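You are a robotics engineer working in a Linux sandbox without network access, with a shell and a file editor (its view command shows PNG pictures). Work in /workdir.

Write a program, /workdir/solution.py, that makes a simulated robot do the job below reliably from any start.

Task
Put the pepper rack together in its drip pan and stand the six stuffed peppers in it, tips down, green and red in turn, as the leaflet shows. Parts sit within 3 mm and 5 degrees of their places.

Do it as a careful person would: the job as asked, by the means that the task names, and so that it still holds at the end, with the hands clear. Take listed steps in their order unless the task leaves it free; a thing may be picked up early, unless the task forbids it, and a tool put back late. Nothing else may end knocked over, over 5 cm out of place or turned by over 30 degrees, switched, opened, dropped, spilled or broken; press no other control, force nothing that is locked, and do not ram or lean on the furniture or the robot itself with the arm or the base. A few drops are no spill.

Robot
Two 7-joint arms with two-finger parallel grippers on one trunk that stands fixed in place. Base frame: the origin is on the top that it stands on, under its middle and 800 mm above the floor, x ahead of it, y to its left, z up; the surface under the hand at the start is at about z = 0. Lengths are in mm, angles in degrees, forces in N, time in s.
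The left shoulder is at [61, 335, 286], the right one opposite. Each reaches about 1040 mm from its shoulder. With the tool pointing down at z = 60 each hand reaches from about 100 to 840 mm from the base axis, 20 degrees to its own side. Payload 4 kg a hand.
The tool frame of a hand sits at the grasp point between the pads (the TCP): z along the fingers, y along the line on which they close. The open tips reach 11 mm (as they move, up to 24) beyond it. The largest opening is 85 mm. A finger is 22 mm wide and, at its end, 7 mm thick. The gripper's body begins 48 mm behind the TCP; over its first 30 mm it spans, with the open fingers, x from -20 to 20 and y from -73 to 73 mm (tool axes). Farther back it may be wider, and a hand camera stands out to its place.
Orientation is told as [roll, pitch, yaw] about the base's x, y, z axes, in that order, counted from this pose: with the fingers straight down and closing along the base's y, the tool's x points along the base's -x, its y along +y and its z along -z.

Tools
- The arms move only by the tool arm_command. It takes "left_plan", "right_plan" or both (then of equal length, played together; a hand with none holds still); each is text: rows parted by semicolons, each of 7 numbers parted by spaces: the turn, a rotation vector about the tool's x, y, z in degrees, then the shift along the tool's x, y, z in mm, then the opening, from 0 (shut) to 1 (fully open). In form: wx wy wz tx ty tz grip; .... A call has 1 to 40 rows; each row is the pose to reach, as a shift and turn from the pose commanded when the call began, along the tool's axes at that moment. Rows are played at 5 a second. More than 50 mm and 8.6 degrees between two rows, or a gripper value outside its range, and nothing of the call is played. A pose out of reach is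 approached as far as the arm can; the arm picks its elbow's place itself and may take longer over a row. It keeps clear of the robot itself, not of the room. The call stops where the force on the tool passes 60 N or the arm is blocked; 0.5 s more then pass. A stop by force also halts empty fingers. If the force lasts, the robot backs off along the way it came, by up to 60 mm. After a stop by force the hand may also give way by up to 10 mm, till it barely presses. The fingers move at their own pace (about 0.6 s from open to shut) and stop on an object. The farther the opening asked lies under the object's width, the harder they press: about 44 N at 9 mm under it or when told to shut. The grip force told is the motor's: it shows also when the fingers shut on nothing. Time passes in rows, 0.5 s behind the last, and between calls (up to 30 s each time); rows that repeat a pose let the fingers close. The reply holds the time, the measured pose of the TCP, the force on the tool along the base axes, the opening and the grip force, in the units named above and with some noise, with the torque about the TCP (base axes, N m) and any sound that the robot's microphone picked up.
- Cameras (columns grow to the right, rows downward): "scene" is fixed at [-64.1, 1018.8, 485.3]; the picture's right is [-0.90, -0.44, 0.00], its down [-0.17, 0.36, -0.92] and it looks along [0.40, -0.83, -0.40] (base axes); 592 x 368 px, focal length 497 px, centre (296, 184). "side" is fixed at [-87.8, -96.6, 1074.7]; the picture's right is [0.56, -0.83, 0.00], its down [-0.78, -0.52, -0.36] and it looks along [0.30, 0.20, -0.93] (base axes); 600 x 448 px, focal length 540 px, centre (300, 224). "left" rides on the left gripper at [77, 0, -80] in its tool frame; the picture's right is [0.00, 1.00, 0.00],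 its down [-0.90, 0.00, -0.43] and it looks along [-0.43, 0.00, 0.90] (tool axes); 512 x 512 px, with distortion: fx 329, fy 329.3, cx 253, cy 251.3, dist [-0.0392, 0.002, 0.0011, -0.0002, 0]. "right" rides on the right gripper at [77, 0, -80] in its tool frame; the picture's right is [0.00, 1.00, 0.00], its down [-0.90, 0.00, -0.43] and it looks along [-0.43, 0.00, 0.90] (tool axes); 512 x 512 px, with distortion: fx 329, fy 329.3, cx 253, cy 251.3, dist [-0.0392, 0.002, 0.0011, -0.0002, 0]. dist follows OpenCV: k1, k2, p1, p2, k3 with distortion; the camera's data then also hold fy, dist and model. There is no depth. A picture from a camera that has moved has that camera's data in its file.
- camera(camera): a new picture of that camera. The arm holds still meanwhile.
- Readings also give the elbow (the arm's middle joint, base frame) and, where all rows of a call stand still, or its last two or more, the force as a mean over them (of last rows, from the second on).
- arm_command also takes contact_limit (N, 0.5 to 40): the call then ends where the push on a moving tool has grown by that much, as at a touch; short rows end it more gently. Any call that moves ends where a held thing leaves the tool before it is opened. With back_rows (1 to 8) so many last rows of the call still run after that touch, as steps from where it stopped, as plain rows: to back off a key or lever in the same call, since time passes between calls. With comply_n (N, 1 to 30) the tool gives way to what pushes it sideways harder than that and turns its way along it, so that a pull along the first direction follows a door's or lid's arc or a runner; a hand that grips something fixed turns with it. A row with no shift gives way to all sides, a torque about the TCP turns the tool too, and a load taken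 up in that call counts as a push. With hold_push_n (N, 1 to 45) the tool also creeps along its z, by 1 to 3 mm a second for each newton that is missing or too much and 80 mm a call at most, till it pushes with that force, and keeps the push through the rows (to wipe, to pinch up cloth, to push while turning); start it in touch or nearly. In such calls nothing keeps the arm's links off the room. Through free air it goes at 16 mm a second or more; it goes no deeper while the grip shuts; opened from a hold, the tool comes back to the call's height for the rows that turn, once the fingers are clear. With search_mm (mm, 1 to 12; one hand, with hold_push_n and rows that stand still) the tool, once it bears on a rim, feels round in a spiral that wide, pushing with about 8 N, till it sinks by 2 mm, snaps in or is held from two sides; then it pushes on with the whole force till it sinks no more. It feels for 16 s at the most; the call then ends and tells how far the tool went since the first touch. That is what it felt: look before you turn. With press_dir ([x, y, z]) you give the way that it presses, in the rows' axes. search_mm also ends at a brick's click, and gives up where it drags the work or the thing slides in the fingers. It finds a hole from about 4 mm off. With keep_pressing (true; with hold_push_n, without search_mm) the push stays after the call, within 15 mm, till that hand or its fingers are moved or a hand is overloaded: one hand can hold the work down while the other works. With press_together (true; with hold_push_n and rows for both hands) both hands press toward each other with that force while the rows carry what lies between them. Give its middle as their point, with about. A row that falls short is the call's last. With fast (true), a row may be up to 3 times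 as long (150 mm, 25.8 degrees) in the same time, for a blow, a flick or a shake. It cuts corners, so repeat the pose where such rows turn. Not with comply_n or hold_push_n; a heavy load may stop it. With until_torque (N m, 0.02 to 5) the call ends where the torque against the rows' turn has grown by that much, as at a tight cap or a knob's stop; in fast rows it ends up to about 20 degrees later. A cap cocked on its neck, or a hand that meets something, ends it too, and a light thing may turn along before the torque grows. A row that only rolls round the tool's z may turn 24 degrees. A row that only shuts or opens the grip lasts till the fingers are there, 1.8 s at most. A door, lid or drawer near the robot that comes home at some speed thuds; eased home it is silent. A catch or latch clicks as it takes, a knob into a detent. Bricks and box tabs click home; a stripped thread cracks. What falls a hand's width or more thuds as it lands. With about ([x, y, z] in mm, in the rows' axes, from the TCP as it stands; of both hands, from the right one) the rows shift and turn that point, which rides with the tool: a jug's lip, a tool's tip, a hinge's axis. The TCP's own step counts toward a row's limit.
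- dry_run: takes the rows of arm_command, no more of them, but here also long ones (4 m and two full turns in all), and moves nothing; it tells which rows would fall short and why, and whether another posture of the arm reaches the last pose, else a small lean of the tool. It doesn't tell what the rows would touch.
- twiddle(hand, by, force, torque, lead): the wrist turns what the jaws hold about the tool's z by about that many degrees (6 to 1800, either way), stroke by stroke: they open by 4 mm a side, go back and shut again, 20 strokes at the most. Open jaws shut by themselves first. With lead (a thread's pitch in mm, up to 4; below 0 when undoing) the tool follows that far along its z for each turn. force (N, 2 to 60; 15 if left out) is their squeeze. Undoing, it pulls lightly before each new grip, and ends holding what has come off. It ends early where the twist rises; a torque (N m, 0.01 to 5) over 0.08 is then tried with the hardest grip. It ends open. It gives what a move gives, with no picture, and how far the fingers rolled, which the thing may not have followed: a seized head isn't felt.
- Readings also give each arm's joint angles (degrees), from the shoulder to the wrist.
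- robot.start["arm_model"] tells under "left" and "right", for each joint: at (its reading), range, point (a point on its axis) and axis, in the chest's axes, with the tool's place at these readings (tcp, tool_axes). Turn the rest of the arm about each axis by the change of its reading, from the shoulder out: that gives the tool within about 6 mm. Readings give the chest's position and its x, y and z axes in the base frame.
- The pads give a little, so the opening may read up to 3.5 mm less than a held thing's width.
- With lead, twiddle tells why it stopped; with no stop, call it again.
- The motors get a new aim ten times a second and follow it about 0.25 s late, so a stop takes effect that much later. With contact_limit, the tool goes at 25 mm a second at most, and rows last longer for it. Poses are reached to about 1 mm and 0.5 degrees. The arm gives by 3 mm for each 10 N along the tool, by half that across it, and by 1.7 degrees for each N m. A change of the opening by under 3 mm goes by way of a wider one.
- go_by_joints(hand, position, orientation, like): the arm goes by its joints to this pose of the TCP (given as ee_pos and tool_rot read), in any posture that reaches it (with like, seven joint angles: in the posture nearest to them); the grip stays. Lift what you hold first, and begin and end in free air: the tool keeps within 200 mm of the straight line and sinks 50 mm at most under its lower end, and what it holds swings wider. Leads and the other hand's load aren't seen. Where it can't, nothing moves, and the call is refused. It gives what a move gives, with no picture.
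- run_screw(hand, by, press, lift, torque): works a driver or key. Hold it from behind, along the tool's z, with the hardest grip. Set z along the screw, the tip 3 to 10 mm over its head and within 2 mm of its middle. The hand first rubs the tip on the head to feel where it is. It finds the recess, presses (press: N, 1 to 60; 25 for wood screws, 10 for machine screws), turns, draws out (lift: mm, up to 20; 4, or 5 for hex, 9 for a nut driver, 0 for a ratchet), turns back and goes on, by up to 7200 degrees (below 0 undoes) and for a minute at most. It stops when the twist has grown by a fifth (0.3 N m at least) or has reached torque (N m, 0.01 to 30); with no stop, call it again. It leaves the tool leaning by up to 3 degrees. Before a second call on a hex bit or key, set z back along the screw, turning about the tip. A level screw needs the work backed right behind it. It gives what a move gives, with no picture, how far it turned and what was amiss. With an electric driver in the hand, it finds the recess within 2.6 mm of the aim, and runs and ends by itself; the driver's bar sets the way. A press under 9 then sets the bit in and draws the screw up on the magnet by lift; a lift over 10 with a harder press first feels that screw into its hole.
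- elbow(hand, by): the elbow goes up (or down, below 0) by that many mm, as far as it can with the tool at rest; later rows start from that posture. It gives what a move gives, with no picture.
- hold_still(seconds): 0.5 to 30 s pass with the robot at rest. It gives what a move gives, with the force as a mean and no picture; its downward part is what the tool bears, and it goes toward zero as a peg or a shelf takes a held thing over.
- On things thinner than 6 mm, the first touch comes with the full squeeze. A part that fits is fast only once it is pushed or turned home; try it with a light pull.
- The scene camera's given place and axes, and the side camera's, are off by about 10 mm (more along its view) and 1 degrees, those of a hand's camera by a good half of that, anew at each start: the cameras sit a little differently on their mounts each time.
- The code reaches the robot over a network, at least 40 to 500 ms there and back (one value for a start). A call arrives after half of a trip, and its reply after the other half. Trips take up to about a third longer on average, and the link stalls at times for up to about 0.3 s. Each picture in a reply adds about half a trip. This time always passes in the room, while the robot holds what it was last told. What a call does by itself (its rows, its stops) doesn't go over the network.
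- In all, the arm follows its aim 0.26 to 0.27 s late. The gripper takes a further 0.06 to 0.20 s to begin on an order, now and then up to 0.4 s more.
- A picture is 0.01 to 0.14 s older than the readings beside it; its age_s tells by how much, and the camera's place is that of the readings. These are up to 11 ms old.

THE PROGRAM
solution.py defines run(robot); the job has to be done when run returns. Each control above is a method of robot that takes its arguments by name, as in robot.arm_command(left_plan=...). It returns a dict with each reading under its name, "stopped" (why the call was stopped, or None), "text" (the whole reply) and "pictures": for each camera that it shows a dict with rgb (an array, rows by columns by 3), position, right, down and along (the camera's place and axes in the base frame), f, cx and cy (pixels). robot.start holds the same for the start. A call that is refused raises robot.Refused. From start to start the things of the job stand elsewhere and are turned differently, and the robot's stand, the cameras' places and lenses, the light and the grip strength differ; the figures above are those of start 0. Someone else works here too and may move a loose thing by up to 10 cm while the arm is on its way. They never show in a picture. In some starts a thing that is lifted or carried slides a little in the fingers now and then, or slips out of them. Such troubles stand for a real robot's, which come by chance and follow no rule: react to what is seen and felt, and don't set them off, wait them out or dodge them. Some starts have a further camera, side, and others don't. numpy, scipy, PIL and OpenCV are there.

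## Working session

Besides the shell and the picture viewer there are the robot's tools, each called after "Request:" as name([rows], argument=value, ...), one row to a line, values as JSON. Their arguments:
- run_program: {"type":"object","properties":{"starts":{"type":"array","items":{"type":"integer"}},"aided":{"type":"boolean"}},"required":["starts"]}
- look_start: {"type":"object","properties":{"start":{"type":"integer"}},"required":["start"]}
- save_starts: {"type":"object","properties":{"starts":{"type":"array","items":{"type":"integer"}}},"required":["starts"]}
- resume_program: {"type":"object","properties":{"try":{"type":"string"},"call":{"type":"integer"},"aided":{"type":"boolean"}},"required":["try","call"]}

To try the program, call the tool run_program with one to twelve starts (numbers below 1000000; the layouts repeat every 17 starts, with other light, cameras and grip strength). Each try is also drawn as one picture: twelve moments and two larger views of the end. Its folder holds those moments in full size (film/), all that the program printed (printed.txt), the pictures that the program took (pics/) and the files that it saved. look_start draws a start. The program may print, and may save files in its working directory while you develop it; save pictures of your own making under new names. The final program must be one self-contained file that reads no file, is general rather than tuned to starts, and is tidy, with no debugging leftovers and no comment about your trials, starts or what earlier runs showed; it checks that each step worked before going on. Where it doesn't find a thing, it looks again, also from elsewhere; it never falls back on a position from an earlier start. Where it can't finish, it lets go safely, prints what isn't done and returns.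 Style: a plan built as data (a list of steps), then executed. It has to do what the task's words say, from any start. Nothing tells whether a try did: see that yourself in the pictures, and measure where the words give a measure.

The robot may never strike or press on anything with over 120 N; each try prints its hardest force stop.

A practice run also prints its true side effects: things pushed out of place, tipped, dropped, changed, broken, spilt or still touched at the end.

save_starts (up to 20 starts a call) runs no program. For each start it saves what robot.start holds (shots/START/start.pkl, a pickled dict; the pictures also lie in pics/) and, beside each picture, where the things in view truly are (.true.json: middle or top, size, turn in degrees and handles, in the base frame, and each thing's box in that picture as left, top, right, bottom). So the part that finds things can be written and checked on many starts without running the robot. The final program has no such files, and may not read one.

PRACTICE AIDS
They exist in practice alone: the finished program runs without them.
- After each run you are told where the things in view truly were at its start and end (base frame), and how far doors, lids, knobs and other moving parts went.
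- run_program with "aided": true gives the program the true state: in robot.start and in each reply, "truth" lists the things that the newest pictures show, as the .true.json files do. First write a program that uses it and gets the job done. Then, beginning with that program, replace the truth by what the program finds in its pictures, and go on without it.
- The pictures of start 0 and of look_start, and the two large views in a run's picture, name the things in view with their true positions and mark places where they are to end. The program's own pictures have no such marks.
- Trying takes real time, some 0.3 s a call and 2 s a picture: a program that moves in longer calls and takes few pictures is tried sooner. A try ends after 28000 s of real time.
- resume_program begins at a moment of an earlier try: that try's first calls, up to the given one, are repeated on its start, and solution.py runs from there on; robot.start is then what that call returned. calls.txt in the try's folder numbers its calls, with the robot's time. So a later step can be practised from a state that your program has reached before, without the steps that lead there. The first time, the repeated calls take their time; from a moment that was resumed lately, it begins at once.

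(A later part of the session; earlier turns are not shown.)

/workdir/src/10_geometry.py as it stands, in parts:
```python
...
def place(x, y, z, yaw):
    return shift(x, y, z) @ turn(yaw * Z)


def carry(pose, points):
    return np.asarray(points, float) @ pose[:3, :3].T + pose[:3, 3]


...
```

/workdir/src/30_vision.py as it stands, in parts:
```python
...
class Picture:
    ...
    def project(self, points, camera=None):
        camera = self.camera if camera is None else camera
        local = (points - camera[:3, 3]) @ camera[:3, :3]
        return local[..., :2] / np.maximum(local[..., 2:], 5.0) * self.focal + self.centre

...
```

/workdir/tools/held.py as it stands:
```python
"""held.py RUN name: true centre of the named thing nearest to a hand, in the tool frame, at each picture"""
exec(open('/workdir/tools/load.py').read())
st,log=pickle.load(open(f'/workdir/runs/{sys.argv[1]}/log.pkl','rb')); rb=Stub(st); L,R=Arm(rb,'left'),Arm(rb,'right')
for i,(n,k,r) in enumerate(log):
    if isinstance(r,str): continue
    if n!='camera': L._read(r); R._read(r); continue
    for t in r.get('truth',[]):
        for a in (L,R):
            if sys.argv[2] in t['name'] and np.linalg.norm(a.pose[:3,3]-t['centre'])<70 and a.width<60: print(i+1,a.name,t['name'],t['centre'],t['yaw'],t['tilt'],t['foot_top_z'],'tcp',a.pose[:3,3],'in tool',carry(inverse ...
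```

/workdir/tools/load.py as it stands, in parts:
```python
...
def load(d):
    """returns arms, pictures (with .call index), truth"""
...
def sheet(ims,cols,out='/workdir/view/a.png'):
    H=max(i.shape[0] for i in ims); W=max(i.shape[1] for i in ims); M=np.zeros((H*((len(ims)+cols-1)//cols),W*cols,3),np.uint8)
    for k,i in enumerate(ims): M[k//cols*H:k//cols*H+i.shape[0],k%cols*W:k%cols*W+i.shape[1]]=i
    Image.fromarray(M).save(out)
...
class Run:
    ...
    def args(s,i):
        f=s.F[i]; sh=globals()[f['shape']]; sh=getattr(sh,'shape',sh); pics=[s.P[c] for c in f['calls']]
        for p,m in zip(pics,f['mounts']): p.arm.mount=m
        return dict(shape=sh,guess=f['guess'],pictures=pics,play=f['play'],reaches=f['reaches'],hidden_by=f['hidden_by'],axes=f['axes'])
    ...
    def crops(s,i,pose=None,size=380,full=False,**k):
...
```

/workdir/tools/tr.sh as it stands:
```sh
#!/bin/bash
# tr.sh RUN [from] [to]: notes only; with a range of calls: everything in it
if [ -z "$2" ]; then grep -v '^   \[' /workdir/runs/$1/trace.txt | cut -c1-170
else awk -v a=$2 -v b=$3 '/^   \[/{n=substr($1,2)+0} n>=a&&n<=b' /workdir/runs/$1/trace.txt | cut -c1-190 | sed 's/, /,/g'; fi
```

```bash
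cd /workdir; python3 - <<'E'
import pickle
st,log=pickle.load(open('runs/015_start41/log.pkl','rb'))
for i,(n,k,r) in enumerate(log):
    if 10<=i<46: print(i+1,r['left_ee_pos'],r['left_joint angles'],r['left_elbow'])
E
```

```text
11 [378.5, 3.6, 188.9] [74.0, 30.7, 43.2, 96.1, -23.3, 62.6, 6.3] [129.2, 121.1, 644.3]
12 [378.4, 2.5, 187.7] [73.9, 30.8, 43.1, 96.0, -23.3, 62.5, 6.3] [128.9, 122.7, 647.2]
13 [378.3, 1.7, 185.6] [73.9, 31.1, 43.0, 96.1, -23.5, 62.3, 6.3] [128.2, 121.4, 644.8]
14 [379.4, 1.4, 183.6] [73.7, 31.3, 42.8, 96.1, -23.6, 62.1, 6.5] [129.8, 120.4, 640.7]
15 [378.3, 1.2, 181.4] [73.7, 31.4, 42.7, 96.4, -23.7, 61.7, 6.5] [130.5, 118.1, 641.2]
16 [378.5, 1.5, 180.4] [73.7, 31.5, 42.7, 96.5, -23.8, 61.5, 6.6] [132.2, 115.6, 643.7]
17 [378.7, 1.1, 177.9] [73.6, 31.7, 42.5, 96.6, -24.0, 61.2, 6.6] [129.2, 117.0, 641.2]
18 [378.4, 1.0, 176.0] [73.5, 31.8, 42.4, 96.8, -24.1, 60.9, 6.7] [130.1, 116.6, 639.9]
19 [377.5, 0.9, 175.2] [73.6, 31.8, 42.3, 97.0, -24.1, 60.7, 6.7] [130.2, 117.5, 639.4]
20 [379.0, 0.8, 174.1] [73.4, 32.0, 42.2, 96.9, -24.2, 60.6, 6.8] [130.6, 116.2, 640.3]
21 [380.1, 1.0, 174.1] [73.2, 32.1, 42.2, 96.7, -24.2, 60.7, 6.9] [130.6, 116.2, 640.3]
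22 [381.2, 1.7, 174.0] [73.0, 32.1, 42.2, 96.7, -24.2, 60.7, 7.1] [132.4, 112.5, 640.8]
23 [382.2, 0.5, 174.3] [72.9, 32.3, 42.1, 96.4, -24.3, 60.8, 7.1] [131.1, 112.7, 639.5]
24 [383.4, 0.5, 174.5] [72.8, 32.4, 42.1, 96.2, -24.3, 61.0, 7.1] [134.3, 112.5, 639.3]
25 [383.4, 0.5, 174.5] [72.8, 32.3, 42.1, 96.2, -24.3, 60.9, 7.1] [135.3, 112.0, 637.4]
26 [382.2, 1.6, 174.4] [72.8, 32.2, 42.1, 96.5, -24.2, 60.8, 7.1] [132.5, 113.8, 641.8]
27 [381.5, 1.5, 174.2] [73.0, 32.1, 42.1, 96.7, -24.2, 60.7, 7.1] [133.8, 117.9, 642.2]
28 [380.0, 0.7, 174.3] [73.2, 32.1, 42.1, 96.7, -24.2, 60.7, 6.9] [131.0, 117.0, 639.3]
29 [378.8, 0.9, 174.2] [73.3, 32.0, 42.1, 96.9, -24.1, 60.6, 6.8] [133.4, 115.8, 643.6]
30 [379.1, 2.0, 174.1] [73.2, 31.9, 42.1, 97.0, -24.1, 60.5, 6.9] [131.0, 117.0, 641.0]
31 [378.9, 3.4, 173.7] [73.2, 31.8, 42.1, 97.3, -24.1, 60.4, 7.0] [131.0, 117.0, 641.0]
32 [378.9, 4.3, 173.7] [73.1, 31.7, 42.1, 97.4, -24.0, 60.3, 7.1] [130.9, 117.5, 639.7]
33 [379.2, 5.1, 173.8] [73.1, 31.6, 42.1, 97.5, -24.0, 60.2, 7.2] [132.8, 118.3, 643.2]
34 [379.0, 6.3, 173.8] [73.0, 31.5, 42.1, 97.7, -23.9, 60.2, 7.3] [132.8, 118.3, 643.2]
35 [378.0, 5.1, 173.8] [73.2, 31.6, 42.1, 97.6, -23.9, 60.2, 7.0] [130.8, 117.1, 641.1]
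36 [377.9, 3.9, 174.0] [73.2, 31.6, 42.0, 97.5, -23.9, 60.3, 6.9] [128.9, 117.8, 642.0]
37 [378.9, 2.9, 174.9] [73.1, 31.7, 42.0, 97.1, -23.9, 60.5, 6.8] [127.6, 118.7, 643.5]
38 [378.9, 1.9, 173.8] [73.1, 31.9, 41.9, 97.0, -24.0, 60.4, 6.8] [131.1, 115.3, 641.6]
39 [378.9, 1.9, 173.9] [73.1, 31.9, 41.9, 97.1, -24.0, 60.4, 6.8] [131.1, 115.3, 641.6]
40 [378.6, 1.2, 168.9] [73.0, 32.3, 41.6, 97.4, -24.3, 59.7, 7.0] [133.9, 112.0, 639.4]
41 [378.8, 1.6, 164.7] [72.8, 32.6, 41.4, 97.8, -24.6, 59.1, 7.2] [135.6, 112.6, 635.1]
42 [378.7, 1.2, 159.4] [72.6, 33.0, 41.1, 98.1, -24.9, 58.4, 7.4] [134.6, 109.1, 637.0]
43 [378.8, 0.9, 154.4] [72.4, 33.4, 40.7, 98.5, -25.3, 57.6, 7.7] [137.4, 105.3, 635.9]
44 [378.7, 2.1, 149.3] [72.1, 33.7, 40.4, 99.0, -25.5, 56.8, 8.1] [140.7, 105.9, 633.1]
45 [378.5, 1.2, 154.9] [72.3, 33.3, 40.6, 98.5, -25.1, 57.6, 7.6] [136.9, 109.9, 633.8]
46 [378.2, 1.5, 159.3] [73.3, 33.2, 42.2, 98.3, -25.7, 58.6, 8.2] [132.3, 109.4, 634.6]
```

```bash
cd /workdir; tools/tr.sh 013_start44 | grep -v '^measure p' | sed -n '7,34p' | cut -c1-150; python3 tools/held.py 013_start44 leg | cut -c1-170 | head -12; tools/tr.sh 013_start44 | tail -12;  tools/tr.sh 013_start47 | grep -B3 '!!' | cut -c1-150
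```

```text
mounts [array([-0.2,  0.2,  0.4, -0.2, -1.9,  2.7]), array([ 0.3, -0.3,  0.6,  2. ,  4.7,  1.9])] (483.0,-93.1,0.0|59.3 s0.0)
== stand leg 1 in its socket
confirm leg (339.6,194.3,8.0|0.0 s0.0) -> (340.0,194.8,8.0|0.2 s0.0) 0.97/33 #38
load leg [-0.1 -0.3  0.2 -1.  -0.2 -0.8] 0.97/78 #39
confirm pan (483.0,-93.1,0.0|59.3 s0.0) -> (483.1,-93.3,0.0|59.3 s0.0) 1.00/125 #40
leg ends (0.5,-0.0,10.1|-179.9 s0.2)
!! the leg did not go home in its socket
confirm pan (482.9,-93.1,-0.0|59.3 s0.0) -> (483.1,-92.8,-0.0|59.4 s0.0) 1.00/141 #42
measure leg (0.1,-0.2,-0.3|-0.0 s2.6) 0.28/29 #44
measure leg (0.0,-0.1,0.2|0.0 s1.4) 0.25/32 #45
== stand leg 1 in its socket
load leg [-0.1 -0.3  0.3  0.3 -0.1 -0.4] 0.96/77 #46
confirm pan (483.1,-92.8,-0.0|59.4 s0.0) -> (483.5,-93.6,-0.0|59.3 s0.0) 1.00/125 #47
leg ends (1.2,-0.1,10.1|-180.0 s0.4)
!! the leg did not go home in its socket
confirm pan (482.8,-92.9,0.0|59.3 s0.0) -> (483.1,-93.1,0.0|59.3 s0.0) 1.00/142 #49
measure leg (-0.1,-0.2,-0.5|0.0 s2.7) 0.24/29 #51
measure leg (0.1,-0.1,0.3|0.0 s1.7) 0.31/32 #52
== stand leg 1 in its socket
load leg [ 0.3  0.5 -0.1  0.2  0.   0.3] 1.00/78 #53
confirm pan (483.1,-93.1,0.0|59.3 s0.0) -> (483.3,-93.3,0.0|59.3 s0.0) 1.00/121 #54
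leg ends (0.3,-0.0,-0.8|-179.8 s0.1)
confirm pan (483.3,-93.3,0.0|59.3 s0.0) -> (483.0,-93.6,0.0|59.3 s0.0) 1.00/132 #55
measure leg (0.1,-0.0,0.2|-0.0 s0.1) 0.91/32 #57
measure leg (-0.0,0.3,-0.7|0.0 s4.6) 0.28/29 #58
== stand leg 2 in its socket
confirm leg (339.6,294.3,8.0|0.0 s0.0) -> (339.6,295.2,8.0|-0.0 s0.2) 0.90/39 #59
load leg [-0.3 -1.  -0.1 -0.2 -0.1  0.6] 0.92/86 #60
25 left rack leg [418.0, -201.0, 72.0] -121.0 0 [36.0, 108.0] tcp [ 418.4 -201.   101.3] in tool [-0.34  0.26 29.3 ]
26 left rack leg [418.0, -201.0, 72.0] -121.0 0 [36.0, 108.0] tcp [ 418.4 -201.   101.3] in tool [-0.34  0.26 29.3 ]
32 left rack leg [362.0, 400.0, 140.0] 0.0 0 [104.0, 176.0] tcp [361.5 400.5 169. ] in tool [-0.5   0.35 29.  ]
34 left rack leg [362.0, 400.0, 140.0] 0.0 0 [104.0, 176.0] tcp [361.5 400.6 169. ] in tool [-0.6   0.35 29.  ]
38 left rack leg [420.0, -201.0, 74.0] -121.0 1 [38.0, 110.0] tcp [ 420.  -201.4  102.9] in tool [-0.51 -0.34 28.9 ]
39 left rack leg [420.0, -201.0, 74.0] -121.0 1 [38.0, 110.0] tcp [ 420.  -201.4  102.9] in tool [-0.51 -0.34 28.9 ]
45 left rack leg [359.0, 401.0, 138.0] 0.0 0 [102.0, 174.0] tcp [358.9 400.9 167. ] in tool [ 0.15 -0.   29.  ]
47 left rack leg [359.0, 401.0, 138.0] 0.0 0 [102.0, 174.0] tcp [358.9 400.8 167. ] in tool [ 0.25 -0.   29.  ]
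51 left rack leg [422.0, -204.0, 72.0] -120.0 1 [35.0, 108.0] tcp [ 421.7 -204.2  100.5] in tool [-0.24 -0.27 28.5 ]
52 left rack leg [422.0, -204.0, 72.0] -120.0 1 [35.0, 108.0] tcp [ 421.7 -204.2  100.5] in tool [-0.24 -0.27 28.5 ]
69 left rack leg [547.0, 16.0, 73.0] -121.0 0 [37.0, 109.0] tcp [549.2  14.9 103.1] in tool [ 2.34  0.17 30.11]
70 left rack leg [547.0, 16.0, 73.0] -121.0 0 [37.0, 109.0] tcp [549.2  14.9 103.1] in tool [ 2.34  0.17 30.11]
load pepper [-0.  -0.1 -0.1  1.5  0.4 -0.9] 0.97/96 #146
load pepper [-0.7 -0.9  0.   0.4 -0.2 -2.5] 1.00/93 #147
measure plate (-0.0,-1.3,2.2|0.2 s0.6) 1.00/43 #148
pepper ends (0.4,0.1,-0.0|159.5 s0.1)
confirm pan (482.5,-93.2,0.0|59.3 s0.0) -> (482.7,-93.1,0.0|59.3 s0.0) 1.00/29 #149
!! the pan is no longer where it was
confirm pan (483.4,-93.0,0.0|59.3 s0.0) -> (482.8,-93.0,0.0|59.2 s0.0) 1.00/29 #153
!! the pan is no longer where it was
confirm pan (482.7,-93.2,0.0|59.4 s0.0) -> (482.9,-93.4,0.0|59.2 s0.0) 1.00/29 #157
!! the pan is no longer where it was
confirm pan (483.3,-93.0,0.0|59.2 s0.0) -> (482.8,-93.3,0.0|59.2 s0.0) 1.00/29 #161
!! the pan is no longer where it was
measure plate (-0.7,0.9,1.6|0.1 s0.5) 0.90/125 #67
pepper ends (0.0,-1.3,1.4|0.2 s0.3)
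confirm pan (502.0,106.4,0.0|41.5 s0.0) -> (502.2,105.9,0.0|41.5 s0.0) 1.00/37 #68
!! the pan is no longer where it was
--
measure leg (0.3,0.0,0.3|-0.0 s0.3) 0.17/35 #151
measure leg (0.2,0.0,0.2|0.0 s0.1) 0.34/32 #152
measure leg (0.1,0.0,-0.0|-0.0 s0.5) 0.24/25 #153
!! the pepper does not sit as it should
confirm pan (502.7,106.3,0.0|41.4 s0.0) -> (502.3,106.1,0.0|41.5 s0.0) 0.47/140 #162
!! the pan is no longer where it was
confirm pan (501.6,106.0,0.0|41.5 s0.0) -> (502.0,106.0,0.0|41.5 s0.0) 0.55/139 #171
!! the pan is no longer where it was
confirm pan (502.0,106.3,0.0|41.6 s0.0) -> (502.1,106.3,0.0|41.5 s0.0) 0.54/138 #180
!! the pan is no longer where it was
```

```bash
cd /workdir; tools/tr.sh 013_start41 | grep -E 'plate ends|tips|load plate'; tools/tr.sh 013_start44 28 28;  tools/tr.sh 013_start44 41 41; cat > tools/t.py <<'E'
exec(open('tools/load.py').read())
r=Run('013_start41'); r.args(55)
def crop(p,pt,h,k):
    u,v=p.project(np.array(pt,float)); M=np.array([[k,0,h*k-k*u],[0,k,h*k-k*v]],float); return cv2.warpAffine(np.clip(p.rgb,0,255).astype(np.uint8),M,(2*h*k,2*h*k),flags=cv2.INTER_CUBIC)
pan=place(371,71.3,0,175.3); ims=[]
for c in (70,71,85,86,100,101):
    for x in (-126,126): ims.append(crop(r.P[c],carry(pan,(x,0,72)),38,5))
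sheet(ims,4)
E
python3 tools/t.py
```

```text
load plate [-0.3 -0.2  0.2  1.1 -0.4 -0.1] 0.92/296 #53
tips [array([-125.7,   -0. ,   76.2]), array([125.9,  -0.5,  76.3])]
load plate [ 0.1  2.  -0.  -0.2  0.  -0.2] 0.87/339 #55
plate ends (0.5,-2.2,16.7|-0.4 s0.1)
load plate [ 0.1 -0.  -0.1 -0.  -0.   0.1] 0.91/316 #61
tips [array([-125.4,    0.3,   76.2]), array([125.9,   0. ,  76.1])]
load plate [ 0.1 -2.7 -0.2  0.2 -0.   0.1] 0.88/342 #63
plate ends (-0.8,0.3,9.0|-0.1 s3.3)
load plate [-0.1  0.   0.1  0.   0.   0.1] 0.92/296 #69
tips [array([-125.3,    0.5,   76.4]), array([125.9,   0.1,  76.1])]
load plate [ 0.3  2.8 -0.1 -0.3  0.1  0. ] 0.78/349 #80
plate ends (-0.8,-1.3,9.0|0.0 s3.2)
   [28] t68 left rows10 feel [419.2,-201.9,79.9] [0.1,0.2,149.6] w 4.0 36.6 F [-0.8,1.1,-0.9] stopped in row 7 (left hand): the force on the tool changed by as much as was asked; the c
leg ends (0.5,-0.0,10.1|-179.9 s0.2)
!! the leg did not go home in its socket
   [41] t98 left rows11 feel [418.7,-202.1,79.5] [-0.3,0.2,149.8] w 4.0 35.7 F [0.6,0.1,-0.7] stopped in row 7 (left hand): the force on the tool changed by as much as was asked; the c
leg ends (1.2,-0.1,10.1|-180.0 s0.4)
!! the leg did not go home in its socket
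```

View /workdir/view/a.png

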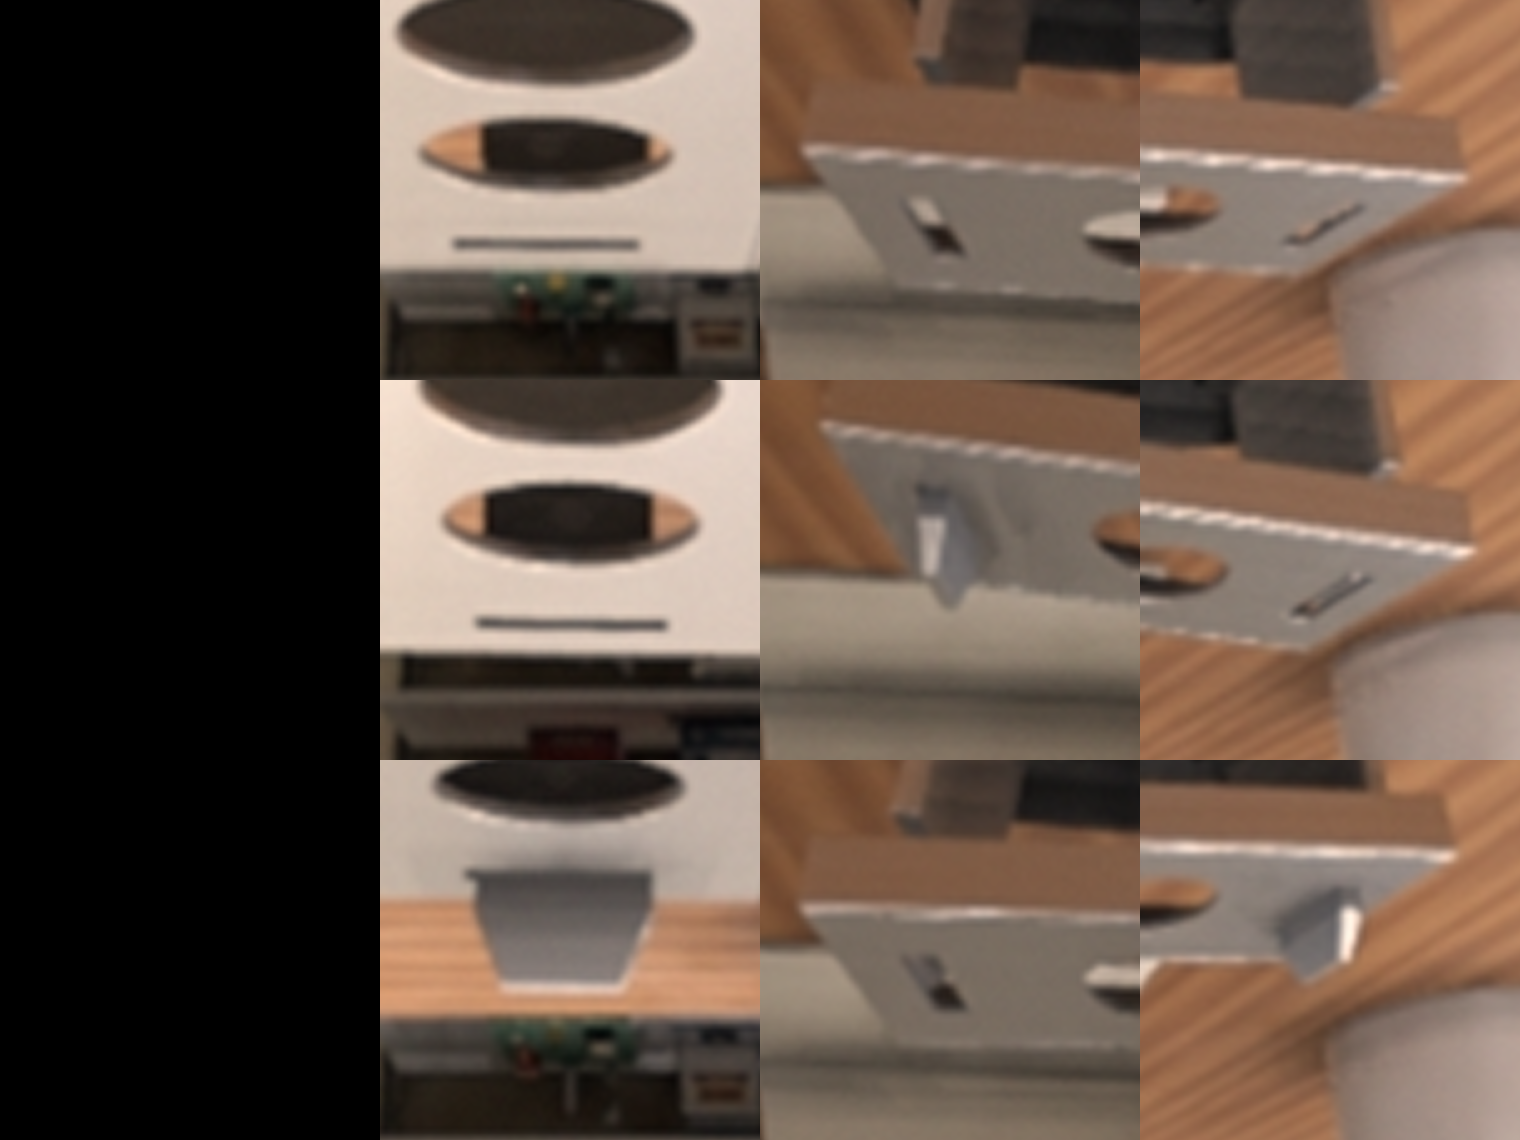

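```bash
cd /workdir; tools/tr.sh 013_start47 | grep -B16 'does not sit' | cut -c1-120; cat > tools/t.py <<'E'
exec(open('tools/load.py').read())
r=Run('013_start47'); I=[i for i,f in enumerate(r.F) if f['shape']=='PLATE' and 135<i<152]; print(I)
sheet([im for i in I[-3:] for im in r.crops(i,size=500,full=True)],3)
E
python3 tools/t.py
```

```text
slides 0.71/83 #122 0.89/82 #129
load pepper [ 0.  -0.2 -0.5 -2.6 -0.8 -0.8] 0.89/82 #129
load pepper [-0.3 -0.7  0.  -0.9 -0.1 -1.1] 0.86/87 #141
measure plate (-0.1,1.2,0.9|0.0 s0.3) 1.00/146 #142
pepper ends (0.1,-1.5,0.7|179.8 s0.2)
confirm pan (502.2,106.2,0.0|41.5 s0.0) -> (502.4,106.4,0.0|41.5 s0.0) 1.00/60 #143
measure plate (3.1,5.2,-0.8|1.0 s2.7) 0.74/194 #144
measure leg (0.0,0.0,0.0|-0.0 s0.4) 0.22/27 #145
measure leg (0.2,0.0,0.2|0.0 s0.2) 0.38/32 #146
confirm pan (502.4,106.4,0.0|41.5 s0.0) -> (502.3,106.2,0.0|41.5 s0.0) 1.00/122 #147
measure plate (3.2,5.2,-0.7|1.0 s2.6) 0.73/193 #148
measure plate (-3.5,5.2,-2.6|-0.9 s3.0) 0.75/185 #149
measure leg (0.0,0.0,0.0|-0.0 s0.2) 0.26/27 #150
measure leg (0.3,0.0,0.3|-0.0 s0.3) 0.17/35 #151
measure leg (0.2,0.0,0.2|0.0 s0.1) 0.34/32 #152
measure leg (0.1,0.0,-0.0|-0.0 s0.5) 0.24/25 #153
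!! the pepper does not sit as it should
[142, 144, 148, 149]
```

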